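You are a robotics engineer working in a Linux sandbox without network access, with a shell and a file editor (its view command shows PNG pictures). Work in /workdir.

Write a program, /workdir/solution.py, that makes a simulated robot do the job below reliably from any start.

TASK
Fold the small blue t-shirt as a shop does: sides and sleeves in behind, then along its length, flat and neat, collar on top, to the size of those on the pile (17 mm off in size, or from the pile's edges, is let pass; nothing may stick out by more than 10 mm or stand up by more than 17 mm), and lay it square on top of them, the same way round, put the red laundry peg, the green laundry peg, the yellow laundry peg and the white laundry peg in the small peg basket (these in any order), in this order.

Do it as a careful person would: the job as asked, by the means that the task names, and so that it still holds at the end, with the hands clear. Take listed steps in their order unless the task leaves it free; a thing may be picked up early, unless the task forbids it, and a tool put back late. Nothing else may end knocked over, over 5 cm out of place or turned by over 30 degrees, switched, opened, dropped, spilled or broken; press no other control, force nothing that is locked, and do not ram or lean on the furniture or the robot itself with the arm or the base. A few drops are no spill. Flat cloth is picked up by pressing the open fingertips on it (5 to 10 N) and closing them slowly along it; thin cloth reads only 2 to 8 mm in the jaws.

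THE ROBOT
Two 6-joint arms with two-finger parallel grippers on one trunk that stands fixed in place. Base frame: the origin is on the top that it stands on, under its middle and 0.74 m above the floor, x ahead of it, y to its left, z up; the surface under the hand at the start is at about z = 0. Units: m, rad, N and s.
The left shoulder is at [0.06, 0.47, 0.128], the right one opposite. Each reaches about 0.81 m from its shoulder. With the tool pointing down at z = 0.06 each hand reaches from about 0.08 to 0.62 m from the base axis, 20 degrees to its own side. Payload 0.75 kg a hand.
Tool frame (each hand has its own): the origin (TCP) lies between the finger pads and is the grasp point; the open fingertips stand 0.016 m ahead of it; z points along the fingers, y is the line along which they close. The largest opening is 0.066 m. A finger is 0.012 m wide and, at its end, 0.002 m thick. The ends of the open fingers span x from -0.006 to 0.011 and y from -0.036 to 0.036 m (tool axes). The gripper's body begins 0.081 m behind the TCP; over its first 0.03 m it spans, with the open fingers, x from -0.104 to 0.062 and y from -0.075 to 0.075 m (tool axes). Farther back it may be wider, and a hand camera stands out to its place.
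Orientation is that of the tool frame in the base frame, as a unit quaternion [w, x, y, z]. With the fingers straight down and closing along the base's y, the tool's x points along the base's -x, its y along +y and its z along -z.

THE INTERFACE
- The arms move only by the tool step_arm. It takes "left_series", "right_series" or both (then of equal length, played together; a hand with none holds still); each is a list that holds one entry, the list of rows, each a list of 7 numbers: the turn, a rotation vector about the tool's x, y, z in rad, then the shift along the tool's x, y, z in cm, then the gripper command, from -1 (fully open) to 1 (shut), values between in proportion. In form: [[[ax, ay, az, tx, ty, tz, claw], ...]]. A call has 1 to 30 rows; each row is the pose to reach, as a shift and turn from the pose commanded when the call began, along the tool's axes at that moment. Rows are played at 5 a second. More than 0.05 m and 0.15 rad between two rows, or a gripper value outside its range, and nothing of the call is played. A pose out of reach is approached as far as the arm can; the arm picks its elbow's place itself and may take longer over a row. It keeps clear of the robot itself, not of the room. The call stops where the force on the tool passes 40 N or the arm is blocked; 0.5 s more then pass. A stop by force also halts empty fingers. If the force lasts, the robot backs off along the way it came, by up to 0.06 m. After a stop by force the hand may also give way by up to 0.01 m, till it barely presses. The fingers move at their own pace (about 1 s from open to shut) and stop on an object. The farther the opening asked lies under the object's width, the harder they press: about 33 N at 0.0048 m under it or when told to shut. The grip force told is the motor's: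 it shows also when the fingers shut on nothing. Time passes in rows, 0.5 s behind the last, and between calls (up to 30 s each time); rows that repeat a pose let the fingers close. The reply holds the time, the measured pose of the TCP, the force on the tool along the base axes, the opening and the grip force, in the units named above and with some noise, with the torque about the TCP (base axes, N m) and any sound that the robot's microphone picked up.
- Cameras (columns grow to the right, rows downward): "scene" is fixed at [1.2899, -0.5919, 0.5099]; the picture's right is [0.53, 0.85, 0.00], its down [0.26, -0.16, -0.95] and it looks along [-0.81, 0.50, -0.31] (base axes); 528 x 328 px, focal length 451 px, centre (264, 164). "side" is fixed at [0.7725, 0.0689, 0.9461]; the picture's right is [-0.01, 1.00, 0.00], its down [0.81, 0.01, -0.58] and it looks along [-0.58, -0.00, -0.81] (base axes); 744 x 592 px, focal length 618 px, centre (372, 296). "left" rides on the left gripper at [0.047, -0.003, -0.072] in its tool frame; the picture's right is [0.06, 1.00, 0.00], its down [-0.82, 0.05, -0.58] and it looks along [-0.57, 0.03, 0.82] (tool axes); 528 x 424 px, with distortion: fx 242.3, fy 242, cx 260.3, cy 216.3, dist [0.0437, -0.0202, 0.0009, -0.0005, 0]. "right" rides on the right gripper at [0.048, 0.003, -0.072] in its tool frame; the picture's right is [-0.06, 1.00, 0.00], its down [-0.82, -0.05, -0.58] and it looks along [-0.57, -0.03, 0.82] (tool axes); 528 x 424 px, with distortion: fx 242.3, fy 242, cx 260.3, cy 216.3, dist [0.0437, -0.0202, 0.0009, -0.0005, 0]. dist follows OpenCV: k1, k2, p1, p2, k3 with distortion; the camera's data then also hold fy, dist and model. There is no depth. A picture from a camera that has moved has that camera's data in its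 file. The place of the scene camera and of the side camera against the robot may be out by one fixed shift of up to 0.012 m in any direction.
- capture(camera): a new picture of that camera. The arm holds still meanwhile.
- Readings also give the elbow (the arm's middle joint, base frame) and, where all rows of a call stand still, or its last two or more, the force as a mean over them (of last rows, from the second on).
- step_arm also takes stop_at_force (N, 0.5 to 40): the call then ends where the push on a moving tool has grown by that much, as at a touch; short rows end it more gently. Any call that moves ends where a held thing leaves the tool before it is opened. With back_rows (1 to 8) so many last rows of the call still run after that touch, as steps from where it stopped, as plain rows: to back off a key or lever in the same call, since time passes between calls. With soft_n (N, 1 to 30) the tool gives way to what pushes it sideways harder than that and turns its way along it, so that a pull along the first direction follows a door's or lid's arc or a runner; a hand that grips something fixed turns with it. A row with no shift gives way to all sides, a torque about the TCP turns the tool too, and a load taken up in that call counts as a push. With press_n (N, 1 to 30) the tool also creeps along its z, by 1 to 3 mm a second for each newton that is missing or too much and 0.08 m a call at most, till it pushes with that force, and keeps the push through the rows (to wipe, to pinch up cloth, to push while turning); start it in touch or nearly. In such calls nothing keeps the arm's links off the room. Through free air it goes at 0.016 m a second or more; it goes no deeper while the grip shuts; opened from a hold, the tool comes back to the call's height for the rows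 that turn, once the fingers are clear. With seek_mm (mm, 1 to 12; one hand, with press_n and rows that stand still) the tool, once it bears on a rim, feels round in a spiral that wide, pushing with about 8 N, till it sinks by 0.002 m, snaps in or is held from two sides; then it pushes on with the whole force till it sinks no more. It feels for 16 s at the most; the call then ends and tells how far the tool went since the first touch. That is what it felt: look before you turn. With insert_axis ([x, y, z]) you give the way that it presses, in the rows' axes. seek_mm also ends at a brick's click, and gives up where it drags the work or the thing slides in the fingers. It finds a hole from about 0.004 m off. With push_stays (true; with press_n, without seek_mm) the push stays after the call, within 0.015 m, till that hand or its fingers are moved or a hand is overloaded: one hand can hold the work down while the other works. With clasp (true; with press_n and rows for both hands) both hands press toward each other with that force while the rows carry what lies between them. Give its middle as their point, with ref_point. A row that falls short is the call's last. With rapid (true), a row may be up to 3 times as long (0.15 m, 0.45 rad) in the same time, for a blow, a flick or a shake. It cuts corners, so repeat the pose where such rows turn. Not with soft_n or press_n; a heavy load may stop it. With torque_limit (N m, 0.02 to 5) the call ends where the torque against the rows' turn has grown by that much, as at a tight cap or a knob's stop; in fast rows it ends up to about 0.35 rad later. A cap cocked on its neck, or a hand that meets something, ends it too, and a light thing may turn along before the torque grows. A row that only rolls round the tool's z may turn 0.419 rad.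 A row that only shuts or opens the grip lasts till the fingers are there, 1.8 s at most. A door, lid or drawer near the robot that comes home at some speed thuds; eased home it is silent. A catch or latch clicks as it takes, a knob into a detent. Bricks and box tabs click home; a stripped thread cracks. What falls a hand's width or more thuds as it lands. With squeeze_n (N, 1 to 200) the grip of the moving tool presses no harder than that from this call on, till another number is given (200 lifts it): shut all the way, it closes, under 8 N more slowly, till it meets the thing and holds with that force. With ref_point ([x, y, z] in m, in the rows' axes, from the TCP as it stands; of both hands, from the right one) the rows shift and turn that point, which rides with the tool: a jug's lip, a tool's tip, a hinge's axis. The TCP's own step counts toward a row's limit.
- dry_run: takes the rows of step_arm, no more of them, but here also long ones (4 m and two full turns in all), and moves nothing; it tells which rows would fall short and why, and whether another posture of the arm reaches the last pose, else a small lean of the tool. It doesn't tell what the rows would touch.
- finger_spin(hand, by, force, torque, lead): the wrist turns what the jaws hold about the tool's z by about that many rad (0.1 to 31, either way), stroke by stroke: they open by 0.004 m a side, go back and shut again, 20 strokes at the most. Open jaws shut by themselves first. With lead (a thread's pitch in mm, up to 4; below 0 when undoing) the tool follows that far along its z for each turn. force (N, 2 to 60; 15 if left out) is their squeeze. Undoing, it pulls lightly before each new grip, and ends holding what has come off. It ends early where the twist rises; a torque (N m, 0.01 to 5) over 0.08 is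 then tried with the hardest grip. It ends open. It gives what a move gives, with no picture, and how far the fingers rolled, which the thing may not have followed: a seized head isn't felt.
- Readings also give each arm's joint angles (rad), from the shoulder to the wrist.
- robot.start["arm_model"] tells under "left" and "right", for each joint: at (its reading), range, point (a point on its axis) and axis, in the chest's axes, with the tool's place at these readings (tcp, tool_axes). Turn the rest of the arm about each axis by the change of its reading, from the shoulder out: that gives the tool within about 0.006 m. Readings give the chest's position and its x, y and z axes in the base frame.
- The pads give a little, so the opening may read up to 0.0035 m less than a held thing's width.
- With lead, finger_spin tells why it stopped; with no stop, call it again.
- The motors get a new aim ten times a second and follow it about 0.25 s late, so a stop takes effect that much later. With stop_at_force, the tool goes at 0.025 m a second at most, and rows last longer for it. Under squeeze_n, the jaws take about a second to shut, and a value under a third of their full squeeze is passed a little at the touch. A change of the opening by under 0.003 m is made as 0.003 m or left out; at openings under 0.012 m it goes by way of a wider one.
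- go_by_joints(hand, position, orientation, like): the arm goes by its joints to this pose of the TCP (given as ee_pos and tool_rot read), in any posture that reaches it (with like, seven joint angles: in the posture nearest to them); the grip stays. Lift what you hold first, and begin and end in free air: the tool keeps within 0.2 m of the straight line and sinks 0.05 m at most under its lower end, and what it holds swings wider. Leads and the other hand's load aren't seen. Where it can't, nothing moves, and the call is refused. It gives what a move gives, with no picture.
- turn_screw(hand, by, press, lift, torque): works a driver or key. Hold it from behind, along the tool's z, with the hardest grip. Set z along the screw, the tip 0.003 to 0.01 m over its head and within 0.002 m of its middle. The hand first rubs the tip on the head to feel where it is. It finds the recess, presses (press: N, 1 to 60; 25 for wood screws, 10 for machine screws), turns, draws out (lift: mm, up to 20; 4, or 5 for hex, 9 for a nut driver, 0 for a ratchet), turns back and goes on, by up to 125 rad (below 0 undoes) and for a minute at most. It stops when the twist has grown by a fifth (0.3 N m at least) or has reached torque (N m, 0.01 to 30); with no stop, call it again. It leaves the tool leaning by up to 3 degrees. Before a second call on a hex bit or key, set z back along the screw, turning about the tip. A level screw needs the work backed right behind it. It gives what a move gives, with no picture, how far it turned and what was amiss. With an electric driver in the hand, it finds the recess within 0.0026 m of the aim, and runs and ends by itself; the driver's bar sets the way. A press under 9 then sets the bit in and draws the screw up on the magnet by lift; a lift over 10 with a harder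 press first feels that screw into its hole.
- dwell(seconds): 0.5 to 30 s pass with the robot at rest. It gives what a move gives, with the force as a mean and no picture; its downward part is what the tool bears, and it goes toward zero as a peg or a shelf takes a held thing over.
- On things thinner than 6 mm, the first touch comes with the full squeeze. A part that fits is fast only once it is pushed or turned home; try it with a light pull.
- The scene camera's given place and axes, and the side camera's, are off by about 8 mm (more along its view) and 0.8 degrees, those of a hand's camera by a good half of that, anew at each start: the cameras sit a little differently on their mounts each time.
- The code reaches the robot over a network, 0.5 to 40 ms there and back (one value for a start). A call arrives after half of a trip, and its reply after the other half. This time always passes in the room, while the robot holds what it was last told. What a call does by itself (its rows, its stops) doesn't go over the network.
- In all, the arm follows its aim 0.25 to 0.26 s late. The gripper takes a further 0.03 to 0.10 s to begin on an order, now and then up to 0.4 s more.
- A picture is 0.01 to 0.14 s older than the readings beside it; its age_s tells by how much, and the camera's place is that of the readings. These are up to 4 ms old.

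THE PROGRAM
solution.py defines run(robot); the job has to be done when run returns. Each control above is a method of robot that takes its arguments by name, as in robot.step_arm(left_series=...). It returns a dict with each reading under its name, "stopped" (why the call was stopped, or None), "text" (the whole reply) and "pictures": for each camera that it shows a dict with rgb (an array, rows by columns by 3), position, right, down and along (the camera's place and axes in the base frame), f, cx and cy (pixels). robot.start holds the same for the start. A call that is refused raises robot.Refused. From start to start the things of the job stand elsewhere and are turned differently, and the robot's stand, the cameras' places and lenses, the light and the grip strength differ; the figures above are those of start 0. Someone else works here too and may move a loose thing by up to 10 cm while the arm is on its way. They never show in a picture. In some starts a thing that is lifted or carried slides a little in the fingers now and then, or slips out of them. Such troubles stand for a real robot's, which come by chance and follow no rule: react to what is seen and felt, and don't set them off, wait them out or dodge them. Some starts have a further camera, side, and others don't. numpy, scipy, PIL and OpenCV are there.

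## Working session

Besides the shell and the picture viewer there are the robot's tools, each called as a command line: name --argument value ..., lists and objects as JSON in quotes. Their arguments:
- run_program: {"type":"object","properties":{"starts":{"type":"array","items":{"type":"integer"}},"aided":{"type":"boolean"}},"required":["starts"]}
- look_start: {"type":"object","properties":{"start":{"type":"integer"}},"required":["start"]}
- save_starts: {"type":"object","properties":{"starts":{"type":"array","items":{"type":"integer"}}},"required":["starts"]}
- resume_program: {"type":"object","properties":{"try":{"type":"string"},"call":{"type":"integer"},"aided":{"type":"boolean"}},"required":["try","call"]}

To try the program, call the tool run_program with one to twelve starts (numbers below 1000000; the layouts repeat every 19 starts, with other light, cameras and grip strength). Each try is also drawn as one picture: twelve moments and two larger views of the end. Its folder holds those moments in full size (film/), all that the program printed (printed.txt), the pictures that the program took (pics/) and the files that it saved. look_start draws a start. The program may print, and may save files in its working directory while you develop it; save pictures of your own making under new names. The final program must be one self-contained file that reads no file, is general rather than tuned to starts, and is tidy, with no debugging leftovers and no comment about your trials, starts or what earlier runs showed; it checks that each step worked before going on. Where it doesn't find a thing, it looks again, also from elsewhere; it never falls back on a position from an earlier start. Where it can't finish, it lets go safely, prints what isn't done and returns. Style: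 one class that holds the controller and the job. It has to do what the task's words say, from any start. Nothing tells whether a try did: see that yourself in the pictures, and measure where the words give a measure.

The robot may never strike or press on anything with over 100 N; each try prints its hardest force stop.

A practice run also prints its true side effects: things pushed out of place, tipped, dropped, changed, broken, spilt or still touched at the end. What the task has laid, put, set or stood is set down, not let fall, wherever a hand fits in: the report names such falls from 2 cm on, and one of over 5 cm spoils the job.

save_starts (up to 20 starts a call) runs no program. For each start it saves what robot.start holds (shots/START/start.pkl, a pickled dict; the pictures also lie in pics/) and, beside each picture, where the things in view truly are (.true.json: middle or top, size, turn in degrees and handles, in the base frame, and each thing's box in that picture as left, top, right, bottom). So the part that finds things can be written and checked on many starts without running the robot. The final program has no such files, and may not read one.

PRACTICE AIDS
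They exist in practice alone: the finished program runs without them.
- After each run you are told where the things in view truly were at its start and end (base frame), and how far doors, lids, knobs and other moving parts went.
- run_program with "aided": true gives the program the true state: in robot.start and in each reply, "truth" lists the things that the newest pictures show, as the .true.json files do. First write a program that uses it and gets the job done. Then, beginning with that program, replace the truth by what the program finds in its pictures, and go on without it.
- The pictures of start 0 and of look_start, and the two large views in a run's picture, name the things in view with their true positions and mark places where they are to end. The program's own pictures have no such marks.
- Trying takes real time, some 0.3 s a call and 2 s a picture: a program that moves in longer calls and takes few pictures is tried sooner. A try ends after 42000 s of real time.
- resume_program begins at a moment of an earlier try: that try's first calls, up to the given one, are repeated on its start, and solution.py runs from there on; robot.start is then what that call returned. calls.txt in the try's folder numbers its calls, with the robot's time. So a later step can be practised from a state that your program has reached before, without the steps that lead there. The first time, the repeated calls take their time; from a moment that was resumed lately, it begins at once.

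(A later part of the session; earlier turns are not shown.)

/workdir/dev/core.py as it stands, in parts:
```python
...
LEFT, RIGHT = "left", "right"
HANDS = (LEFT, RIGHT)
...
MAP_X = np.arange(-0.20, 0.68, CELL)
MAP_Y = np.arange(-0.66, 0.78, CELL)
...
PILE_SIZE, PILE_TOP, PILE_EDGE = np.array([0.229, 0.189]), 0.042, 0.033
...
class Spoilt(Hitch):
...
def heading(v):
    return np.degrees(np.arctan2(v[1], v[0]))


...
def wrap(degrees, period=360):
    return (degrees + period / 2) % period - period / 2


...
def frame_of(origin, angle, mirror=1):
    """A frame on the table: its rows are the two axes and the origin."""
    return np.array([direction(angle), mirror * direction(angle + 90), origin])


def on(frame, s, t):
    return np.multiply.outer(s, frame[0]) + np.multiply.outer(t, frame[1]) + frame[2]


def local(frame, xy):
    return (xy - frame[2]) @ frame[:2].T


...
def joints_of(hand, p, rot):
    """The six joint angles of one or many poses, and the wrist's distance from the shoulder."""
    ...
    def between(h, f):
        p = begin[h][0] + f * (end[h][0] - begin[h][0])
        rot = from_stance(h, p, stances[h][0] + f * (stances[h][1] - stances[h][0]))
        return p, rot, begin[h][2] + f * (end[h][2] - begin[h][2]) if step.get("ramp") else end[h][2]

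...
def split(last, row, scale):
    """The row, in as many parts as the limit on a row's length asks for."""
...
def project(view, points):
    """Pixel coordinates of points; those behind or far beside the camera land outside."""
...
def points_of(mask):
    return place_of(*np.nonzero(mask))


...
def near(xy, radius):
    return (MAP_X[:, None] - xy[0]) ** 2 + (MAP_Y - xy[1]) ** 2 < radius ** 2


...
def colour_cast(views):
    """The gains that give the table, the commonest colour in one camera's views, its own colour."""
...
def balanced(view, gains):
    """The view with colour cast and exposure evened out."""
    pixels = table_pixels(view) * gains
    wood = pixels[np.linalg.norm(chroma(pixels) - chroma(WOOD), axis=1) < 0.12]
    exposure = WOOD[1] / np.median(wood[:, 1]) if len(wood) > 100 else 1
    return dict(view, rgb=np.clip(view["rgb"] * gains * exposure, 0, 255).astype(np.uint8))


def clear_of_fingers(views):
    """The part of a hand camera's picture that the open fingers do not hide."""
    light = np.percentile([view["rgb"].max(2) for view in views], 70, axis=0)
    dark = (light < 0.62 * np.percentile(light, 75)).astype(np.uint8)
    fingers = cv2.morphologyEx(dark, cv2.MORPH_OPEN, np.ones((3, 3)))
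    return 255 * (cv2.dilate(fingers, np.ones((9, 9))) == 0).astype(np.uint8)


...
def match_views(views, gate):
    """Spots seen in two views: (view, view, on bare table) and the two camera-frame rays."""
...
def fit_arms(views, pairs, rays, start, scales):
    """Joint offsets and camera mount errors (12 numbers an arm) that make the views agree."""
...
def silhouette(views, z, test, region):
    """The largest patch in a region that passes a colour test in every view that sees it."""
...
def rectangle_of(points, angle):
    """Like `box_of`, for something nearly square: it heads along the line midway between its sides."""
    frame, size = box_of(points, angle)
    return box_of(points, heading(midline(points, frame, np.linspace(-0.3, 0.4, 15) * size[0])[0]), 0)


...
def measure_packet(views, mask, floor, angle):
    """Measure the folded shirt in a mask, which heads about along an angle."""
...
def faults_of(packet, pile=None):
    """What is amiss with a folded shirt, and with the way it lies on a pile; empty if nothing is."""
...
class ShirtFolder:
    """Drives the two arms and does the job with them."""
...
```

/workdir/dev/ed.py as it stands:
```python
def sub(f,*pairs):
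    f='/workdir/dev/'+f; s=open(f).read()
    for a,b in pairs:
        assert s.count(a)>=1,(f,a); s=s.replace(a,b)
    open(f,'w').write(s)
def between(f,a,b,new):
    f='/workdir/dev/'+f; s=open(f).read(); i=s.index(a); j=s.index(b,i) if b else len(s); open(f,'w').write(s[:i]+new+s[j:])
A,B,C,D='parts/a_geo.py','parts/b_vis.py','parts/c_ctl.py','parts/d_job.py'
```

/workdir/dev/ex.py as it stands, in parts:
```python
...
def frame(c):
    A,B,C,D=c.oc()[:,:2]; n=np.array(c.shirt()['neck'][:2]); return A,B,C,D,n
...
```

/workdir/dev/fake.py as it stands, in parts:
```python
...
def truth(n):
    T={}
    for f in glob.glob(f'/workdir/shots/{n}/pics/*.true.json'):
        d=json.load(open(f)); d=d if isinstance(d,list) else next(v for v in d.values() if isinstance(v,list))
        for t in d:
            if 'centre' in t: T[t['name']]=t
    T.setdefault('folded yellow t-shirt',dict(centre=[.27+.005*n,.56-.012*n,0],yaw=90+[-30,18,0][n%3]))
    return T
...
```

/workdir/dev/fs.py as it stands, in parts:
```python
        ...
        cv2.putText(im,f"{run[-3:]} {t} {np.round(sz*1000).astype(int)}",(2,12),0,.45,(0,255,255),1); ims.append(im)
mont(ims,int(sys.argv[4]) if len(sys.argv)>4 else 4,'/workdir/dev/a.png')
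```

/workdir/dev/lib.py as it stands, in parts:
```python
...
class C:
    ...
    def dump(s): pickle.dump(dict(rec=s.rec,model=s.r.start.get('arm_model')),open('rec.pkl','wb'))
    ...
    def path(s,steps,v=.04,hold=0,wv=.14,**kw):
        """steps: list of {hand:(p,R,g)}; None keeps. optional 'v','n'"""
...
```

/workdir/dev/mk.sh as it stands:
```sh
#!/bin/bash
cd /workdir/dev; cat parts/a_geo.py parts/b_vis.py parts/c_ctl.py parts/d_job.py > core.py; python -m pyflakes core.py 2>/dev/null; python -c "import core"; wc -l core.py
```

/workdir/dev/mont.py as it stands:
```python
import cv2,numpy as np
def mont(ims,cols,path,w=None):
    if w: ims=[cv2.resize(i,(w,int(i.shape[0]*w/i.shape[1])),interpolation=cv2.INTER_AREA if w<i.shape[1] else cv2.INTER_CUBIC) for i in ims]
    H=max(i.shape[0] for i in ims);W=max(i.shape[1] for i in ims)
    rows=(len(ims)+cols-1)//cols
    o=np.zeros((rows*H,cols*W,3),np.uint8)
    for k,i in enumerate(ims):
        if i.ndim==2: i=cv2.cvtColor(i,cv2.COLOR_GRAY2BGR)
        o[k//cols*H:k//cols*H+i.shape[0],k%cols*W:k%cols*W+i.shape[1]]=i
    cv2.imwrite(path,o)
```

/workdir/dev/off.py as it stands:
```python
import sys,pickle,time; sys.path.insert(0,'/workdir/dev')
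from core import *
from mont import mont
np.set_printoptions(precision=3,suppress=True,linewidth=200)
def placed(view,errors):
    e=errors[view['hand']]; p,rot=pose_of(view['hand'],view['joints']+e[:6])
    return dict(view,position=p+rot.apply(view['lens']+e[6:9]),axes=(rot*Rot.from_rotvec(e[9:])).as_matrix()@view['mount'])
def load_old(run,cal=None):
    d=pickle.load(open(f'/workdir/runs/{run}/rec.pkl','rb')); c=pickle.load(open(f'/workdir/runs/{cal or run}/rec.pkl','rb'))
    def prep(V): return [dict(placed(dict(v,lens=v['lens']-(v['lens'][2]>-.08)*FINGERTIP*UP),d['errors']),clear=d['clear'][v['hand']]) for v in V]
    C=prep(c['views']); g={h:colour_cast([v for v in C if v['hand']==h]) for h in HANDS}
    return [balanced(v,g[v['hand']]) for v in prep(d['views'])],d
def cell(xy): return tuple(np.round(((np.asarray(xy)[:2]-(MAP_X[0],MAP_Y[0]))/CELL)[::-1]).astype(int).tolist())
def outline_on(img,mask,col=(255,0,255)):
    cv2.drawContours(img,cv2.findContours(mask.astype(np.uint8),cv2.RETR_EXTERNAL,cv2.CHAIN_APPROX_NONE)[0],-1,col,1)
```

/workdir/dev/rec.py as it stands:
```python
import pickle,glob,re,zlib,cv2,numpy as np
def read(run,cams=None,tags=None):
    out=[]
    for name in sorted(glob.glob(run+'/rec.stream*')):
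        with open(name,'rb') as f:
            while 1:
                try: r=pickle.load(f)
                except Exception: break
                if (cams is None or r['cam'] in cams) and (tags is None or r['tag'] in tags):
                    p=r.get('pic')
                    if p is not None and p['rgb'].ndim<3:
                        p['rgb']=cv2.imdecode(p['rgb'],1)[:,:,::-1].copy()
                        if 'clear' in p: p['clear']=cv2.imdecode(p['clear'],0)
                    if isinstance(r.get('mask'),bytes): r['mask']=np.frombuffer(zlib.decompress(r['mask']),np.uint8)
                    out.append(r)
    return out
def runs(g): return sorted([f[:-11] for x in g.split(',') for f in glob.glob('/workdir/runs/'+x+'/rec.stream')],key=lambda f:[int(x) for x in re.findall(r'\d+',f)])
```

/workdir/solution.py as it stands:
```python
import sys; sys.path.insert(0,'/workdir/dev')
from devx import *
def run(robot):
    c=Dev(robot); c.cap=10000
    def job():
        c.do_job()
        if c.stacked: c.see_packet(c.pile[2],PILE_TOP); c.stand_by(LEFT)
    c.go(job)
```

```bash
cd /workdir/dev && python3 fake2.py 1 2>&1 | grep -v "do not hold" | head -5 | cut -c1-200; sed -n 44,75p core.py; ls ../runs/038_start160/pics | wc -l; ls ../runs/038_start160/pics | sed -n '1,4p;$p'; ls ../runs/038_start160/film; cat ../runs/038_start160/pics/$(ls ../runs/038_start160/pics | grep left.json | sed -n 3p) | tr -d ' \n' | cut -c1-600; df -h /workdir | tail -1; du -sh ../runs
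```

```text
WICKER = np.array([153.0, 116.0, 66.0])

# The shirt, measured along it from the hem (s) and across it from its middle (t).
HALF_SHIRT = np.array([(0, 0.158), (0.26, 0.158), (0.25, 0.18), (0.335, 0.232), (0.39, 0.15), (0.436, 0.05)])
SHIRT = np.vstack([HALF_SHIRT, [(0.428, 0)], HALF_SHIRT[::-1] * (1, -1)])
SHIRT_LENGTH = 0.436
PILE_SIZE, PILE_TOP, PILE_EDGE = np.array([0.229, 0.189]), 0.042, 0.033
MOST_OFF, MOST_OUT, MOST_UP = 0.015, 0.01, 0.014  # what is let pass: off in size or place, sticking out, standing up

# How it is handled.
MOST_ROUNDS, MOST_MOVES = 6, 20
BITE, DEEPER = 0.021, 0.008  # how much of an edge a pinch takes, and how much more after a miss
FOLD_GRIPS, FOLD_LINES = np.array([0.028, 0.39]), np.array([0.088, 0.079])  # where the first side is folded
CREASE_GAPS = (0.177, 0.167)  # between the side folds at hem and neck; their rounding adds to the width
TURN_GRIPS, SHOULDER_GRIP = np.array([0.045, 0.405]), (0.392, 0.066)
LENGTH_SLACK = 0.023  # what the rounding of the last fold takes from the length
# The ways of the shoulders onto the hem and of the shirt onto the pile: share of the way, height, share of the lean.
FOLD_ARC = ((0.065, 0.08, 0.4), (0.22, 0.12, 0.65), (0.475, 0.13, 0.9), (0.755, 0.1, 1), (0.91, 0.06, 1), (1, 0.028, 1))
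DRAG_ARC = ((0, 0.07), (0.12, 0.105), (0.3, 0.115), (0.5, 0.115), (0.7, 0.1), (0.85, 0.08), (0.95, 0.068))
SCOOP, SCOOP_LEAN, SCOOP_INSET, SCOOP_PIN = 0.026, 30, 0.036, 0.01
ALL_LAYERS = 0.00445  # the least that the jaws read on both halves of the folded shirt
DRAG_LAG, DRAG_SKEW, DRAG_SPREAD = 0.008, 0.4, 0.011  # how the shirt trails, swings and widens when drawn onto the pile
PUSH_MIDDLE, PUSH_DEPTH = np.array([-0.004, 0]), np.array([0.125, 0.093])  # where the fingertips meet the pile
PUSH_TURN = 300  # how far a push can turn the pile in a metre
PUSH_CLEARANCE, PUSH_RISE = 0.0025, 0.006  # the fingertips' height over the table, and how far they may ride up
PUSH_LEANS = (24, 28, 20, 32, 16, 36, 40, 44, 48, 12)

# Pegs and basket, and where they wait while the shirt needs the room.
PEG_LENGTH, PEG_WIDTH, PEG_TOP = 0.076, 0.016, 0.013
PEG_COLOURS = {"red": (0.88, -0.22), "green": (-0.3, -0.53), "yellow": (0.25, -0.92), "white": (0.06, -0.11)}
PEG_LIMIT = -0.372
BASKET_RADIUS, BASKET_TOP, BASKET_FLOOR = 0.093, 0.05, 0.006
342
000_left.json
000_left.png
000_right.json
000_right.png
761_side.png
00_0s.png
01_35s.png
02_86s.png
03_127s.png
04_161s.png
05_227s.png
06_294s.png
07_409s.png
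08_505s.png
09_691s.png
10_809s.png
11_933s.png
{"position":[0.2416,0.278,0.2676],"right":[0.9065,0.417,-0.0666],"down":[0.409,-0.8279,0.3838],"along":[0.1049,-0.3751,-0.921],"f":242.3,"cx":260.3,"cy":216.3,"fy":242.0,"dist":[0.0437,-0.0202,0.0009,-0.0005,0],"model":"radial","age_s":0.025}
/dev/vda        252G  7.8G   74G  10% /
6.3G	../runs
```

```bash
cd /workdir/dev && python3 - <<'E'
from ed import *
between(A,'# How it is handled.','# Pegs and basket','''# Spreading and folding it.
MOST_ROUNDS, MOST_MOVES = 6, 20
BITE, DEEPER = 0.021, 0.008  # how much of an edge a pinch takes, and how much more after a miss
FOLD_GRIPS, FOLD_LINES = np.array([0.028, 0.39]), np.array([0.088, 0.079])  # where the first side is folded
CREASE_GAPS = (0.177, 0.167)  # between the side folds at hem and neck; their rounding adds to the width
TURN_GRIPS, SHOULDER_GRIP = np.array([0.045, 0.405]), (0.392, 0.066)
LENGTH_SLACK = 0.023  # what the rounding of the last fold takes from the length
FOLD_ARC = ((0.065, 0.08, 0.4), (0.22, 0.12, 0.65), (0.475, 0.13, 0.9),
            (0.755, 0.1, 1), (0.91, 0.06, 1), (1, 0.028, 1))  # share of the way, height, share of the lean

# Drawing it onto the pile.
SCOOP, SCOOP_LEAN, SCOOP_INSET, SCOOP_PIN = 0.026, 30, 0.036, 0.01
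ALL_LAYERS = 0.00445  # the least that the jaws read on both halves of the folded shirt
DRAG_LAG, DRAG_SKEW, DRAG_SPREAD = 0.008, 0.4, 0.011  # how the shirt trails, swings and widens on the way
DRAG_ARC = ((0, 0.07), (0.12, 0.105), (0.3, 0.115), (0.5, 0.115),
            (0.7, 0.1), (0.85, 0.08), (0.95, 0.068))  # share of the way, height

# Pushing the pile.
PUSH_MIDDLE, PUSH_DEPTH = np.array([-0.004, 0]), np.array([0.125, 0.093])  # where the fingertips meet it
PUSH_TURN = 300  # how far a push can turn it in a metre
PUSH_CLEARANCE, PUSH_RISE = 0.0025, 0.006  # the fingertips' height over the table, and how far they may ride up
PUSH_LEANS = (24, 28, 20, 32, 16, 36, 40, 44, 48, 12)

''')
E
bash mk.sh && awk 'length>120{print NR}' core.py; python3 eq.py core_038 core 038_start159 | cut -c1-80; python3 fake2.py 2 2>&1 | grep -c FAIL; cp core.py ../solution.py; cp -r parts parts_039; grep -n "open(\|import \|/workdir" ../solution.py
```

```text
1729 core.py
038_start159 280 280 views left 16 16 diff 0.0 'fetch_pile: the pile is not in f
0
3:from collections import namedtuple
4:from contextlib import suppress
5:from itertools import zip_longest
7:import cv2
8:import numpy as np
9:from scipy import ndimage
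10:from scipy.spatial.transform import Rotation as Rot
```

run_program --starts '[162,163,164,165,166,167,168,169,170,171,172,173]'

```text
start 162: the program ran to its end; ended at 1075 s after 774 calls; force stops 0; side effects: none; picture: runs/039_start162/film.png
truly, at the start (base frame, m): small blue t-shirt middle [0.313, 0.108, 0.033], its own corners (two of the hem, then the upper outer ends) [[0.311, 0.042, 0.002], [0.328, 0.07, 0.001], [0.292, 0.18, 0.001], [0.342, 0.03, 0.001]], the middle of its top edge [0.279, 0.062, 0.03], 20% lying open; red laundry peg middle [0.351, -0.359, 0.008], turned 96.0 degrees; small peg basket top [0.2, -0.183, 0.006], turned -80.0 degrees; green laundry peg middle [0.423, -0.276, 0.008], turned 152.0 degrees; yellow laundry peg middle [0.414, -0.206, 0.008], turned -173.0 degrees; white laundry peg middle [0.441, -0.11, 0.008], turned -152.0 degrees; small peg basket middle [0.2, -0.183, 0.027], turned 100.0 degrees
truly, at the end (base frame, m): small blue t-shirt middle [0.349, 0.538, 0.053], its own corners (two of the hem, then the upper outer ends) [[0.262, 0.542, 0.05], [0.296, 0.596, 0.05], [0.282, 0.496, 0.056], [0.319, 0.519, 0.051]], the middle of its top edge [0.243, 0.585, 0.043], 28% lying open; red laundry peg middle [0.155, -0.187, 0.014], turned -93.0 degrees; small peg basket top [0.198, -0.184, 0.006], turned -71.0 degrees; green laundry peg middle [0.179, -0.185, 0.014], turned -92.0 degrees; yellow laundry peg middle [0.203, -0.184, 0.014], turned -91.0 degrees; white laundry peg middle [0.23, -0.185, 0.014], turned 89.0 degrees; folded yellow t-shirt middle [0.341, 0.54, 0.031], turned 70.0 degrees; folded cream t-shirt middle [0.335, 0.54, 0.01], turned 69.0 degrees; small peg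 basket middle [0.198, -0.184, 0.027], turned 109.0 degrees
spread_shirt: the fingers are empty

start 163: the program ran to its end; ended at 906 s after 678 calls; force stops 0; side effects: none; picture: runs/039_start163/film.png
truly, at the start (base frame, m): small blue t-shirt middle [0.278, 0.207, 0.033], its own corners (two of the hem, then the upper outer ends) [[0.253, 0.145, 0.002], [0.279, 0.166, 0.001], [0.284, 0.281, 0.001], [0.278, 0.123, 0.001]], the middle of its top edge [0.231, 0.176, 0.03], 21% lying open; red laundry peg middle [0.431, -0.376, 0.008], turned -166.0 degrees; small peg basket top [0.16, -0.257, 0.006], turned -103.0 degrees; green laundry peg middle [0.375, -0.272, 0.008], turned -67.0 degrees; yellow laundry peg middle [0.439, -0.156, 0.008], turned -151.0 degrees; white laundry peg middle [0.319, -0.145, 0.008], turned -82.0 degrees; folded yellow t-shirt middle [0.306, 0.459, 0.031], turned 108.0 degrees; folded cream t-shirt middle [0.297, 0.448, 0.01], turned 105.0 degrees; small peg basket middle [0.16, -0.257, 0.027], turned 77.0 degrees
truly, at the end (base frame, m): small blue t-shirt middle [0.329, 0.472, 0.054], its own corners (two of the hem, then the upper outer ends) [[0.261, 0.421, 0.049], [0.239, 0.498, 0.05], [0.322, 0.522, 0.051], [0.254, 0.504, 0.063]], the middle of its top edge [0.22, 0.428, 0.043], 28% lying open; red laundry peg middle [0.116, -0.254, 0.014], turned -90.0 degrees; small peg basket top [0.158, -0.253, 0.006], turned -108.0 degrees; green laundry peg middle [0.137, -0.253, 0.014], turned 90.0 degrees; yellow laundry peg middle [0.161, -0.253, 0.014], turned -93.0 degrees; white laundry peg middle [0.188, -0.253, 0.014], turned -92.0 degrees; folded yellow t-shirt middle [0.321, 0.467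, 0.031], turned 105.0 degrees; folded cream t-shirt middle [0.314, 0.458, 0.01], turned 103.0 degrees; small peg basket middle [0.158, -0.253, 0.027], turned 72.0 degrees

start 164: the program ran to its end; ended at 879 s after 628 calls; force stops 0; side effects: none; picture: runs/039_start164/film.png
truly, at the start (base frame, m): small blue t-shirt middle [0.258, 0.165, 0.033], its own corners (two of the hem, then the upper outer ends) [[0.25, 0.099, 0.002], [0.27, 0.126, 0.001], [0.244, 0.238, 0.001], [0.28, 0.084, 0.001]], the middle of its top edge [0.22, 0.123, 0.031], 20% lying open; red laundry peg middle [0.393, -0.415, 0.008], turned -17.0 degrees; small peg basket top [0.218, -0.185, 0.006], turned -98.0 degrees; green laundry peg middle [0.439, -0.294, 0.008], turned 53.0 degrees; yellow laundry peg middle [0.476, -0.22, 0.008], turned -164.0 degrees; white laundry peg middle [0.459, -0.026, 0.008], turned 100.0 degrees; small peg basket middle [0.218, -0.185, 0.027], turned 82.0 degrees
truly, at the end (base frame, m): small blue t-shirt middle [0.332, 0.529, 0.054], its own corners (two of the hem, then the upper outer ends) [[0.253, 0.484, 0.05], [0.257, 0.564, 0.048], [0.259, 0.495, 0.057], [0.322, 0.525, 0.046]], the middle of its top edge [0.216, 0.52, 0.043], 28% lying open; red laundry peg middle [0.176, -0.188, 0.014], turned 90.0 degrees; small peg basket top [0.219, -0.186, 0.006], turned -107.0 degrees; green laundry peg middle [0.201, -0.189, 0.014], turned 91.0 degrees; yellow laundry peg middle [0.226, -0.188, 0.014], turned -91.0 degrees; white laundry peg middle [0.253, -0.193, 0.014], turned -90.0 degrees; folded yellow t-shirt middle [0.323, 0.53, 0.031], turned 90.0 degrees; folded cream t-shirt middle [0.314, 0.53, 0.01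], turned 88.0 degrees; small peg basket middle [0.219, -0.186, 0.027], turned 73.0 degrees
spread_shirt: the fingers are empty

start 165: the program ran to its end; ended at 904 s after 666 calls; force stops 0; side effects: none; picture: runs/039_start165/film.png
truly, at the start (base frame, m): small blue t-shirt middle [0.231, 0.169, 0.033], its own corners (two of the hem, then the upper outer ends) [[0.243, 0.104, 0.002], [0.254, 0.135, 0.001], [0.195, 0.235, 0.001], [0.276, 0.099, 0.001]], the middle of its top edge [0.207, 0.118, 0.031], 21% lying open; red laundry peg middle [0.454, -0.224, 0.008], turned -32.0 degrees; small peg basket top [0.183, -0.258, 0.006], turned -123.0 degrees; green laundry peg middle [0.37, -0.282, 0.008], turned -54.0 degrees; yellow laundry peg middle [0.351, -0.118, 0.008], turned 71.0 degrees; white laundry peg middle [0.388, -0.017, 0.008], turned -139.0 degrees; small peg basket middle [0.183, -0.258, 0.027], turned 57.0 degrees
truly, at the end (base frame, m): small blue t-shirt middle [0.361, 0.505, 0.054], its own corners (two of the hem, then the upper outer ends) [[0.288, 0.462, 0.047], [0.29, 0.538, 0.046], [0.302, 0.463, 0.066], [0.361, 0.48, 0.049]], the middle of its top edge [0.25, 0.5, 0.043], 28% lying open; red laundry peg middle [0.143, -0.269, 0.014], turned 90.0 degrees; small peg basket top [0.186, -0.266, 0.006], turned -106.0 degrees; green laundry peg middle [0.168, -0.266, 0.014], turned 90.0 degrees; yellow laundry peg middle [0.191, -0.267, 0.014], turned 90.0 degrees; white laundry peg middle [0.218, -0.268, 0.014], turned -89.0 degrees; folded yellow t-shirt middle [0.351, 0.504, 0.031], turned 92.0 degrees; small peg basket middle [0.186, -0.266, 0.027], turned 74.0 degrees; folded cream t-shirt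 middle [0.343, 0.497, 0.01], turned 91.0 degrees

start 166: the program ran to its end; ended at 1141 s after 798 calls; force stops 0; side effects: none; picture: runs/039_start166/film.png
truly, at the start (base frame, m): small blue t-shirt middle [0.272, 0.182, 0.033], its own corners (two of the hem, then the upper outer ends) [[0.285, 0.117, 0.002], [0.296, 0.148, 0.001], [0.235, 0.247, 0.001], [0.318, 0.113, 0.001]], the middle of its top edge [0.25, 0.13, 0.03], 21% lying open; red laundry peg middle [0.386, -0.334, 0.008], turned 48.0 degrees; small peg basket top [0.177, -0.234, 0.006], turned -63.0 degrees; green laundry peg middle [0.469, -0.187, 0.008], turned 11.0 degrees; yellow laundry peg middle [0.352, -0.23, 0.008], turned 52.0 degrees; white laundry peg middle [0.401, -0.119, 0.008], turned -167.0 degrees; small peg basket middle [0.177, -0.234, 0.027], turned 117.0 degrees
truly, at the end (base frame, m): small blue t-shirt middle [0.327, 0.59, 0.054], its own corners (two of the hem, then the upper outer ends) [[0.252, 0.559, 0.047], [0.257, 0.639, 0.051], [0.338, 0.636, 0.05], [0.267, 0.643, 0.066]], the middle of its top edge [0.21, 0.613, 0.042], 29% lying open; red laundry peg middle [0.131, -0.237, 0.014], turned 87.0 degrees; small peg basket top [0.172, -0.233, 0.006], turned -71.0 degrees; green laundry peg middle [0.153, -0.237, 0.014], turned 89.0 degrees; yellow laundry peg middle [0.179, -0.238, 0.014], turned 89.0 degrees; white laundry peg middle [0.206, -0.236, 0.014], turned -90.0 degrees; small peg basket middle [0.172, -0.233, 0.027], turned 109.0 degrees; folded yellow t-shirt middle [0.322, 0.586, 0.031], turned 83.0 degrees; folded cream t-shirt middle [0.315, 0.592, 0.01], turned 80.0 degrees
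spread_shirt: the fingers are empty
spread_shirt: the fingers are empty

start 167: the program ran to its end; ended at 838 s after 601 calls; force stops 0; side effects: none; picture: runs/039_start167/film.png
truly, at the start (base frame, m): small blue t-shirt middle [0.255, 0.1, 0.033], its own corners (two of the hem, then the upper outer ends) [[0.256, 0.034, 0.002], [0.272, 0.063, 0.001], [0.232, 0.171, 0.001], [0.287, 0.023, 0.001]], the middle of its top edge [0.223, 0.054, 0.031], 21% lying open; red laundry peg middle [0.206, -0.41, 0.008], turned 52.0 degrees; small peg basket top [0.111, -0.248, 0.006], turned -82.0 degrees; green laundry peg middle [0.352, -0.405, 0.008], turned 150.0 degrees; yellow laundry peg middle [0.332, -0.185, 0.008], turned 141.0 degrees; white laundry peg middle [0.344, -0.305, 0.008], turned 79.0 degrees; folded yellow t-shirt middle [0.297, 0.403, 0.031], turned 86.0 degrees; folded cream t-shirt middle [0.287, 0.404, 0.01], turned 83.0 degrees; small peg basket middle [0.111, -0.248, 0.027], turned 98.0 degrees
truly, at the end (base frame, m): small blue t-shirt middle [0.316, 0.393, 0.054], its own corners (two of the hem, then the upper outer ends) [[0.232, 0.367, 0.051], [0.243, 0.442, 0.052], [0.24, 0.358, 0.061], [0.349, 0.368, 0.051]], the middle of its top edge [0.195, 0.389, 0.043], 28% lying open; red laundry peg middle [0.069, -0.251, 0.014], turned 92.0 degrees; small peg basket top [0.11, -0.245, 0.006], turned -70.0 degrees; green laundry peg middle [0.093, -0.25, 0.014], turned -89.0 degrees; yellow laundry peg middle [0.118, -0.249, 0.014], turned -91.0 degrees; white laundry peg middle [0.144, -0.249, 0.014], turned -89.0 degrees; folded yellow t-shirt middle [0.305, 0.399, 0.031], turned 87.0 degrees;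 folded cream t-shirt middle [0.299, 0.402, 0.01], turned 87.0 degrees; small peg basket middle [0.11, -0.245, 0.027], turned 110.0 degrees

start 168: the program ran to its end; ended at 888 s after 639 calls; force stops 0; side effects: none; picture: runs/039_start168/film.png
truly, at the start (base frame, m): small blue t-shirt middle [0.203, 0.155, 0.033], its own corners (two of the hem, then the upper outer ends) [[0.183, 0.091, 0.002], [0.207, 0.114, 0.001], [0.202, 0.229, 0.001], [0.21, 0.072, 0.001]], the middle of its top edge [0.158, 0.12, 0.03], 20% lying open; red laundry peg middle [0.314, -0.333, 0.008], turned 53.0 degrees; small peg basket top [0.191, -0.117, 0.006], turned -52.0 degrees; green laundry peg middle [0.404, -0.247, 0.008], turned -86.0 degrees; yellow laundry peg middle [0.474, -0.208, 0.008], turned 111.0 degrees; white laundry peg middle [0.39, -0.015, 0.008], turned -35.0 degrees; small peg basket middle [0.191, -0.117, 0.027], turned 128.0 degrees; folded yellow t-shirt middle [0.307, 0.403, 0.031], turned 75.0 degrees
truly, at the end (base frame, m): small blue t-shirt middle [0.316, 0.399, 0.053], its own corners (two of the hem, then the upper outer ends) [[0.225, 0.383, 0.049], [0.236, 0.455, 0.052], [0.274, 0.345, 0.059], [0.278, 0.367, 0.049]], the middle of its top edge [0.215, 0.444, 0.047], 28% lying open; red laundry peg middle [0.15, -0.124, 0.014], turned 90.0 degrees; small peg basket top [0.192, -0.124, 0.006], turned -33.0 degrees; green laundry peg middle [0.173, -0.129, 0.014], turned -91.0 degrees; yellow laundry peg middle [0.2, -0.127, 0.014], turned -90.0 degrees; white laundry peg middle [0.229, -0.125, 0.014], turned 90.0 degrees; folded yellow t-shirt middle [0.31, 0.401, 0.031], turned 75.0 degrees; folded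 cream t-shirt middle [0.305, 0.407, 0.01], turned 74.0 degrees; small peg basket middle [0.192, -0.124, 0.027], turned 147.0 degrees

start 169: the program ran to its end; ended at 1113 s after 798 calls; force stops 0; side effects: none; picture: runs/039_start169/film.png
truly, at the start (base frame, m): small blue t-shirt middle [0.274, 0.116, 0.033], its own corners (two of the hem, then the upper outer ends) [[0.281, 0.05, 0.002], [0.295, 0.08, 0.001], [0.244, 0.184, 0.001], [0.314, 0.042, 0.001]], the middle of its top edge [0.247, 0.066, 0.03], 21% lying open; red laundry peg middle [0.403, -0.404, 0.008], turned -75.0 degrees; small peg basket top [0.182, -0.211, 0.006], turned -104.0 degrees; green laundry peg middle [0.405, -0.317, 0.008], turned -138.0 degrees; yellow laundry peg middle [0.437, -0.183, 0.008], turned -147.0 degrees; white laundry peg middle [0.232, -0.041, 0.008], turned -24.0 degrees; folded yellow t-shirt middle [0.336, 0.581, 0.031], turned 108.0 degrees; folded cream t-shirt middle [0.327, 0.57, 0.01], turned 106.0 degrees; small peg basket middle [0.182, -0.211, 0.027], turned 76.0 degrees
truly, at the end (base frame, m): small blue t-shirt middle [0.349, 0.595, 0.054], its own corners (two of the hem, then the upper outer ends) [[0.273, 0.547, 0.05], [0.264, 0.598, 0.057], [0.325, 0.648, 0.051], [0.292, 0.649, 0.059]], the middle of its top edge [0.241, 0.547, 0.043], 27% lying open; red laundry peg middle [0.14, -0.211, 0.014], turned 90.0 degrees; small peg basket top [0.182, -0.21, 0.006], turned -107.0 degrees; green laundry peg middle [0.164, -0.214, 0.014], turned -91.0 degrees; yellow laundry peg middle [0.187, -0.212, 0.014], turned -94.0 degrees; white laundry peg middle [0.214, -0.216, 0.014], turned -92.0 degrees; small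 peg basket middle [0.182, -0.21, 0.027], turned 73.0 degrees; folded yellow t-shirt middle [0.337, 0.588, 0.031], turned 106.0 degrees; folded cream t-shirt middle [0.332, 0.579, 0.01], turned 103.0 degrees
spread_shirt: the fingers are empty
fold_length: the fingers are empty
fold_length: the fingers are empty

start 170: the program ran to its end; ended at 949 s after 715 calls; force stops 0; side effects: none; picture: runs/039_start170/film.png
truly, at the start (base frame, m): small blue t-shirt middle [0.306, 0.066, 0.033], its own corners (two of the hem, then the upper outer ends) [[0.323, 0.002, 0.002], [0.332, 0.034, 0.001], [0.265, 0.129, 0.001], [0.356, 0.0, 0.001]], the middle of its top edge [0.287, 0.013, 0.03], 21% lying open; red laundry peg middle [0.353, -0.501, 0.008], turned 73.0 degrees; small peg basket top [0.147, -0.229, 0.006], turned -125.0 degrees; green laundry peg middle [0.381, -0.283, 0.008], turned 172.0 degrees; yellow laundry peg middle [0.461, -0.333, 0.008], turned -110.0 degrees; white laundry peg middle [0.381, -0.109, 0.008], turned -6.0 degrees; folded yellow t-shirt middle [0.264, 0.312, 0.031], turned 79.0 degrees; folded cream t-shirt middle [0.254, 0.314, 0.01], turned 76.0 degrees; small peg basket middle [0.147, -0.229, 0.027], turned 55.0 degrees
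truly, at the end (base frame, m): small blue t-shirt middle [0.285, 0.298, 0.054], its own corners (two of the hem, then the upper outer ends) [[0.197, 0.263, 0.051], [0.218, 0.356, 0.048], [0.204, 0.277, 0.058], [0.293, 0.288, 0.046]], the middle of its top edge [0.166, 0.306, 0.043], 29% lying open; red laundry peg middle [0.11, -0.25, 0.014], turned 89.0 degrees; small peg basket top [0.153, -0.245, 0.006], turned -106.0 degrees; green laundry peg middle [0.134, -0.244, 0.014], turned -88.0 degrees; yellow laundry peg middle [0.16, -0.243, 0.014], turned 90.0 degrees; white laundry peg middle [0.185, -0.246, 0.014], turned 89.0 degrees; folded yellow t-shirt middle [0.277, 0.304, 0.031], turned 79.0 degrees; folded cream t-shirt middle [0.272, 0.312, 0.01], turned 80.0 degrees; small peg basket middle [0.153, -0.245, 0.027], turned 74.0 degrees

start 171: the program ran to its end; ended at 955 s after 701 calls; force stops 0; side effects: none; picture: runs/039_start171/film.png
truly, at the start (base frame, m): small blue t-shirt middle [0.311, 0.153, 0.033], its own corners (two of the hem, then the upper outer ends) [[0.331, 0.09, 0.002], [0.338, 0.123, 0.001], [0.267, 0.213, 0.001], [0.365, 0.09, 0.001]], the middle of its top edge [0.294, 0.099, 0.03], 21% lying open; red laundry peg middle [0.371, -0.389, 0.008], turned 164.0 degrees; small peg basket top [0.159, -0.218, 0.006], turned -94.0 degrees; green laundry peg middle [0.336, -0.3, 0.008], turned -18.0 degrees; yellow laundry peg middle [0.319, -0.204, 0.008], turned -151.0 degrees; white laundry peg middle [0.436, -0.054, 0.008], turned 111.0 degrees; small peg basket middle [0.159, -0.218, 0.027], turned 86.0 degrees
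truly, at the end (base frame, m): small blue t-shirt middle [0.328, 0.521, 0.054], its own corners (two of the hem, then the upper outer ends) [[0.248, 0.476, 0.048], [0.258, 0.544, 0.045], [0.275, 0.472, 0.063], [0.304, 0.552, 0.052]], the middle of its top edge [0.215, 0.498, 0.043], 28% lying open; red laundry peg middle [0.121, -0.218, 0.014], turned -92.0 degrees; small peg basket top [0.159, -0.217, 0.006], turned -107.0 degrees; green laundry peg middle [0.145, -0.221, 0.014], turned 92.0 degrees; yellow laundry peg middle [0.168, -0.223, 0.014], turned -91.0 degrees; white laundry peg middle [0.193, -0.22, 0.014], turned 90.0 degrees; folded yellow t-shirt middle [0.315, 0.523, 0.031], turned 94.0 degrees; folded cream t-shirt middle [0.307, 0.52, 0.01], turned 92.0 degrees; small peg basket middle [0.159, -0.217, 0.027], turned 73.0 degrees

start 172: the program ran to its end; ended at 985 s after 716 calls; force stops 0; side effects: none; picture: runs/039_start172/film.png
truly, at the start (base frame, m): small blue t-shirt middle [0.305, 0.146, 0.033], its own corners (two of the hem, then the upper outer ends) [[0.278, 0.086, 0.002], [0.305, 0.105, 0.001], [0.313, 0.22, 0.001], [0.302, 0.063, 0.001]], the middle of its top edge [0.257, 0.117, 0.03], 20% lying open; red laundry peg middle [0.445, -0.387, 0.008], turned -99.0 degrees; small peg basket top [0.25, -0.341, 0.006], turned -93.0 degrees; green laundry peg middle [0.278, -0.211, 0.008], turned -173.0 degrees; yellow laundry peg middle [0.457, -0.208, 0.008], turned 3.0 degrees; white laundry peg middle [0.322, -0.077, 0.008], turned -86.0 degrees; folded yellow t-shirt middle [0.317, 0.43, 0.031], turned 91.0 degrees; small peg basket middle [0.25, -0.341, 0.027], turned 87.0 degrees; folded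 cream t-shirt middle [0.307, 0.426, 0.01], turned 89.0 degrees
truly, at the end (base frame, m): small blue t-shirt middle [0.33, 0.436, 0.053], its own corners (two of the hem, then the upper outer ends) [[0.255, 0.386, 0.051], [0.261, 0.473, 0.05], [0.257, 0.405, 0.056], [0.344, 0.384, 0.051]], the middle of its top edge [0.21, 0.425, 0.043], 29% lying open; red laundry peg middle [0.204, -0.336, 0.014], turned -91.0 degrees; small peg basket top [0.249, -0.333, 0.006], turned -107.0 degrees; green laundry peg middle [0.228, -0.331, 0.014], turned 88.0 degrees; yellow laundry peg middle [0.253, -0.331, 0.014], turned 90.0 degrees; white laundry peg middle [0.281, -0.332, 0.014], turned -91.0 degrees; folded yellow t-shirt middle [0.323, 0.437, 0.031], turned 91.0 degrees; small peg basket middle [0.249, -0.333, 0.027], turned 73.0 degrees; folded cream t-shirt middle [0.311, 0.434, 0.01], turned 91.0 degrees
spread_shirt: the fingers are empty

start 173: the program ran to its end; ended at 926 s after 684 calls; force stops 0; side effects: none; picture: runs/039_start173/film.png
truly, at the start (base frame, m): small blue t-shirt middle [0.247, 0.202, 0.033], its own corners (two of the hem, then the upper outer ends) [[0.261, 0.137, 0.002], [0.271, 0.169, 0.001], [0.209, 0.266, 0.001], [0.294, 0.133, 0.001]], the middle of its top edge [0.225, 0.15, 0.03], 21% lying open; red laundry peg middle [0.335, -0.279, 0.008], turned -86.0 degrees; small peg basket top [0.127, -0.208, 0.006], turned -119.0 degrees; green laundry peg middle [0.438, -0.296, 0.008], turned 90.0 degrees; yellow laundry peg middle [0.416, -0.207, 0.008], turned 164.0 degrees; white laundry peg middle [0.352, -0.095, 0.008], turned 177.0 degrees; folded yellow t-shirt middle [0.307, 0.543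, 0.031], turned 60.0 degrees; folded cream t-shirt middle [0.298, 0.54, 0.01], turned 57.0 degrees; small peg basket middle [0.127, -0.208, 0.027], turned 61.0 degrees
truly, at the end (base frame, m): small blue t-shirt middle [0.333, 0.523, 0.054], its own corners (two of the hem, then the upper outer ends) [[0.244, 0.539, 0.054], [0.295, 0.599, 0.048], [0.256, 0.52, 0.065], [0.354, 0.516, 0.046]], the middle of its top edge [0.214, 0.554, 0.043], 28% lying open; red laundry peg middle [0.089, -0.21, 0.014], turned -90.0 degrees; small peg basket top [0.128, -0.207, 0.006], turned -106.0 degrees; green laundry peg middle [0.113, -0.211, 0.014], turned 92.0 degrees; yellow laundry peg middle [0.139, -0.212, 0.014], turned -90.0 degrees; white laundry peg middle [0.164, -0.21, 0.014], turned 91.0 degrees; folded yellow t-shirt middle [0.324, 0.537, 0.031], turned 60.0 degrees; folded cream t-shirt middle [0.319, 0.533, 0.01], turned 63.0 degrees; small peg basket middle [0.128, -0.207, 0.027], turned 74.0 degrees
```

```bash
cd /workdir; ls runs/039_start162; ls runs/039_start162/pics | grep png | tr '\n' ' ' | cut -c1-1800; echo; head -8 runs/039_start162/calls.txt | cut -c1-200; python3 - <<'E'
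import pickle,glob,numpy as np,sys
sys.path.insert(0,'dev')
import rec
for run in ['runs/038_start160','runs/038_start154']:
    V=[r['pic'] for r in rec.read(run,('view',))]
    for h in ('left','right'):
        v=[x for x in V if x['hand']==h]
        print(h,np.round(v[0]['lens'],4),np.round(v[-1]['lens'],4),np.round(v[0]['mount'],3).tolist())
E
```

```text
calls.txt
film
film.png
pics
printed.txt
solution.py
000_left.png 000_right.png 000_scene.png 000_side.png 006_left.png 007_right.png 009_left.png 010_right.png 013_left.png 014_right.png 016_left.png 017_right.png 020_left.png 021_right.png 023_left.png 024_right.png 027_left.png 028_right.png 030_left.png 031_right.png 034_left.png 035_right.png 037_left.png 038_right.png 041_left.png 042_right.png 044_left.png 045_right.png 049_left.png 051_left.png 055_left.png 057_left.png 059_left.png 060_right.png 064_right.png 066_right.png 070_right.png 077_right.png 081_left.png 082_right.png 087_right.png 095_right.png 103_right.png 110_right.png 118_left.png 119_right.png 122_left.png 123_right.png 135_left.png 136_right.png 149_left.png 150_right.png 168_left.png 169_right.png 184_left.png 185_right.png 197_left.png 198_right.png 210_left.png 211_right.png 222_left.png 223_right.png 237_left.png 238_right.png 257_left.png 258_right.png 272_left.png 273_right.png 288_left.png 289_right.png 291_left.png 292_right.png 304_left.png 305_right.png 317_left.png 318_right.png 332_left.png 334_left.png 337_left.png 339_left.png 367_left.png 369_left.png 371_left.png 373_left.png 387_left.png 389_left.png 391_left.png 393_left.png 408_left.png 410_left.png 412_left.png 414_left.png 417_left.png 419_left.png 442_left.png 444_left.png 467_left.png 469_left.png 490_left.png 492_left.png 516_left.png 518_left.png 539_left.png 541_left.png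 545_left.png 547_left.png 549_left.png 551_left.png 562_left.png 564_left.png 566_left.png 568_left.png 580_left.png 582_left.png 584_left.png 586_left.png 589_left.png 591_left.png 610_left.png 612_left.png 631_left.png 633_left.png 651_left.png 653_left.png 669_left.png 671_left.png 692_left.png 694_left.png 714_left.png 716_left.png 732_left.png 734_left.png 750_left.png 752_left.png 769_left.png 771_l

1 0.8 s go_by_joints
2 1.5 s go_by_joints
3 3.8 s step_arm
4 5.7 s step_arm
5 5.7 s capture
6 5.7 s capture
7 7.6 s step_arm
8 7.7 s capture
left [ 0.0474 -0.0024 -0.0875] [ 0.0476 -0.0024 -0.0873] [[0.061, -0.816, -0.575], [0.998, 0.05, 0.036], [-0.0, -0.576, 0.817]]
right [ 0.0476  0.0031 -0.0875] [ 0.0474  0.0026 -0.0878] [[-0.06, -0.816, -0.574], [0.998, -0.05, -0.033], [-0.002, -0.575, 0.818]]
left [ 0.0473 -0.0026 -0.0877] [ 0.0475 -0.0025 -0.0877] [[0.06, -0.816, -0.575], [0.998, 0.049, 0.035], [-0.0, -0.576, 0.817]]
right [ 0.0474  0.0031 -0.0874] [ 0.0471  0.0029 -0.0877] [[-0.059, -0.816, -0.574], [0.998, -0.049, -0.034], [0.0, -0.576, 0.818]]
```

```bash
cd /workdir/dev && cat > pure.py <<'E'
# pure.py runprefix : measures the end state of unaided runs from their saved pictures; truth.txt holds the true end poses
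import sys,json,glob,re,pickle,os; sys.path.insert(0,'/workdir/dev')
from off import *
import rec as REC
ref={v['hand']:v for v in [r['pic'] for r in REC.read('/workdir/runs/038_start160',('view',))][:12]}
TRUE={int(l.split()[0]):list(map(float,l.split()[1:])) for l in open('/workdir/dev/truth.txt')}
def load(f):
    d=json.load(open(f[:-3]+'json')); h=f.split('_')[-1][:-4]; axes=np.array([d[k] for k in('right','down','along')]).T
    rot=Rot.from_matrix(axes@ref[h]['mount'].T); p=np.array(d['position'])-rot.apply(ref[h]['lens'])
    return dict({k:d[k] for k in('f','fy','cx','cy','dist')},rgb=cv2.imread(f)[:,:,::-1].copy(),hand=h,joints=joints_of(h,p,rot)[0],lens=ref[h]['lens'],mount=ref[h]['mount'])
ims=[]; size=330
for run in sorted(glob.glob('/workdir/runs/'+sys.argv[1])):
    n=int(run.split('start')[1]); F=sorted([f for f in glob.glob(run+'/pics/*.png') if re.search(r'/\d+_(left|right).png',f) and '/000_' not in f],key=lambda f:int(os.path.basename(f).split('_')[0]))
    num=[int(os.path.basename(f).split('_')[0]) for f in F]
    c=ShirtFolder.__new__(ShirtFolder); c.errors={h:np.zeros(12) for h in HANDS}; c.clear={}; c.gains={}
    if os.path.exists(run+'/cal.pkl'): c.errors,c.clear,c.gains=pickle.load(open(run+'/cal.pkl','rb'))
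    else:
        V=[load(f) for f in F[:24]]
        for h in HANDS: c.clear[h]=clear_of_fingers([v for v in V if v['hand']==h]); c.gains[h]=colour_cast([c.placed(v) for v in V if v['hand']==h])
        V=[balanced(c.placed(v),c.gains[v['hand']]) for v in V]; e=np.zeros(24)
        for gate,scales in ((0.11,(40,20,10,5,3,2,2)),(0.04,(3,2,1.5,1,1,1))):
            e,_=fit_arms(V,*match_views([c.placed(v) for v in V],gate),e,scales); c.errors=dict(zip(HANDS,e.reshape(2,12)))
        pickle.dump((c.errors,c.clear,c.gains),open(run+'/cal.pkl','wb'))
    see=lambda I:[balanced(c.placed(load(F[i])),c.gains[LEFT]) for i in I]
    G=[]
    for i,f in enumerate(F):
        if 'left' in f and i>=24:
            if G and G[-1][-1]==i-1 and num[i]-num[i-1]<=2: G[-1].append(i)
            else: G.append([i])
    G=[g for g in G if len(g)>1]; k=max(i for i,g in enumerate(G) if len(g)==4 and len(G[i+1])==2 and any(len(x)==4 for x in G[i-1:i]) ) if 0 else None
    ALL=np.ones((len(MAP_X),len(MAP_Y)),bool); aim=lambda v:(v['position']+v['axes'][:,2]*.3)
    fours=[i for i,g in enumerate(G) if len(g)==4 and np.ptp([load(F[j])['joints'][0] for j in g])>0 and abs(see(g[:1])[0]['position'][1])<.12]
    k=fours[-1]; V=see(G[k]); j=max(i for i in range(k) if len(G[i])==2); VP=see(G[j])
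    pile=rectangle_of(points_of(silhouette(VP,PILE_EDGE,is_yellow,ALL&(MAP_X[:,None]>.25))),0)[0]
    m=silhouette(V,.057,is_blue,near(pile[2],.22)); pk=measure_packet(V,m,.042,0)
    def edges(P,f):
        L=local(f,P); lo,hi=np.percentile(L,[.05,99.95],axis=0); return np.round(1000*np.r_[-lo[0]-PILE_SIZE[0]/2,hi[0]-PILE_SIZE[0]/2,-lo[1]-PILE_SIZE[1]/2,hi[1]-PILE_SIZE[1]/2]).astype(int)
    x,y,a=TRUE[n]; T=frame_of((x,y),a-90); VE=see(G[-1][-2:]); me=silhouette(VE,.057,is_blue,near(T[2],.22)); fe,se=rectangle_of(points_of(me),a-90)
    print(n,'size',np.round(pk.size*1000).astype(int),'edges',edges(points_of(m),pile),'turn %.1f'%wrap(heading(pk.frame[0])-heading(pile[0])),'out %.0f up %.0f top %.0f'%(1000*pk.sticks_out,1000*(np.nanmax(pk.heights)-np.nanmedian(pk.heights)),1000*np.nanmax(pk.heights)-42),faults_of(pk,pile) or 'ok',
          '| end vs true pile: size',np.round(se*1000).astype(int),'edges',edges(points_of(me),T),'turn %.1f'%wrap(heading(fe[0])-a+90),flush=True)
    kk=size/.30; s_,t_=np.meshgrid((np.arange(size)-size/2)/kk,(np.arange(size)-size/2)/kk,indexing='ij'); P=np.dstack([on(T,s_,t_),np.full(s_.shape,.06)]).astype(np.float32)
    v=VE[0]; im=cv2.remap(v['rgb'],project(v,P),None,cv2.INTER_CUBIC)[:,:,::-1].copy()
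    q=(PILE_SIZE*kk/2).astype(int); cv2.rectangle(im,(size//2-q[1],size//2-q[0]),(size//2+q[1],size//2+q[0]),(0,0,255),1); cv2.putText(im,str(n),(2,12),0,.45,(0,255,255),1); ims.append(im)
mont(ims,4,'/workdir/dev/a.png')
E
cat > truth.txt <<'E'
162 .341 .54 70
163 .321 .467 105
164 .323 .53 90
165 .351 .504 92
166 .322 .586 83
167 .305 .399 87
168 .31 .401 75
169 .337 .588 106
170 .277 .304 79
171 .315 .523 94
172 .323 .437 91
173 .324 .537 60
E
time python3 pure.py '039*'
```

```text
162 size [228 199] edges [-4  1  3  5] turn -0.8 out 10 up 8 top 28 something sticks out | end vs true pile: size [227 195] edges [ 0 -3 -1  6] turn -0.0
163 size [232 192] edges [ 0  1 -1  2] turn -0.8 out 8 up 11 top 33 ok | end vs true pile: size [232 191] edges [ 3 -1 -5  5] turn 1.7
164 size [231 192] edges [-3  4 -2  3] turn -0.8 out 8 up 9 top 32 ok | end vs true pile: size [230 194] edges [-61  62   3  -1] turn -1.8
165 size [ 91 161] edges [ 105 -268  -24   -2] turn 19.7 out 17 up 0 top -3 it is not of the pile's size, something sticks out, it is not square on the pile | end vs true pile: size [224 194] edges [-12   5  -3   7] turn -1.4
166 size [240 197] edges [8 1 0 6] turn -1.8 out 9 up 11 top 33 ok | end vs true pile: size [234 197] edges [ 8 -4  1  5] turn -0.3
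167 size [235 190] edges [ 1  3  2 -2] turn -0.2 out 7 up 16 top 38 something stands up | end vs true pile: size [232 189] edges [-2  4  7 -9] turn 0.1
168 size [224 195] edges [-4 -3  4  1] turn 0.1 out 9 up 9 top 30 ok | end vs true pile: size [223 197] edges [-7 -1  5  2] turn 0.7
169 size [231 186] edges [-4  5  0 -4] turn 0.3 out 7 up 8 top 30 ok | end vs true pile: size [227 184] edges [-4  2 -7 -1] turn 2.4
170 size [237 204] edges [2 4 7 6] turn -1.5 out 10 up 11 top 33 ok | end vs true pile: size [235 200] edges [ 8 -3  5  5] turn 0.4
171 size [229 193] edges [-3  4  7 -4] turn 1.9 out 5 up 9 top 32 ok | end vs true pile: size [227 191] edges [ 4 -5  3 -2] turn 2.4
172 size [236 199] edges [3 1 2 8] turn -2.7 out 10 up 11 top 33 ok | end vs true pile: size [236 198] edges [1 3 6 2] turn -1.1
173 size [233 198] edges [-2  5  7  0] turn 1.7 out 9 up 8 top 32 ok | end vs true pile: size [233 195] edges [-1  3 10 -6] turn 1.0
real	6m22.902s
user	8m37.293s
sys	0m57.752s
```

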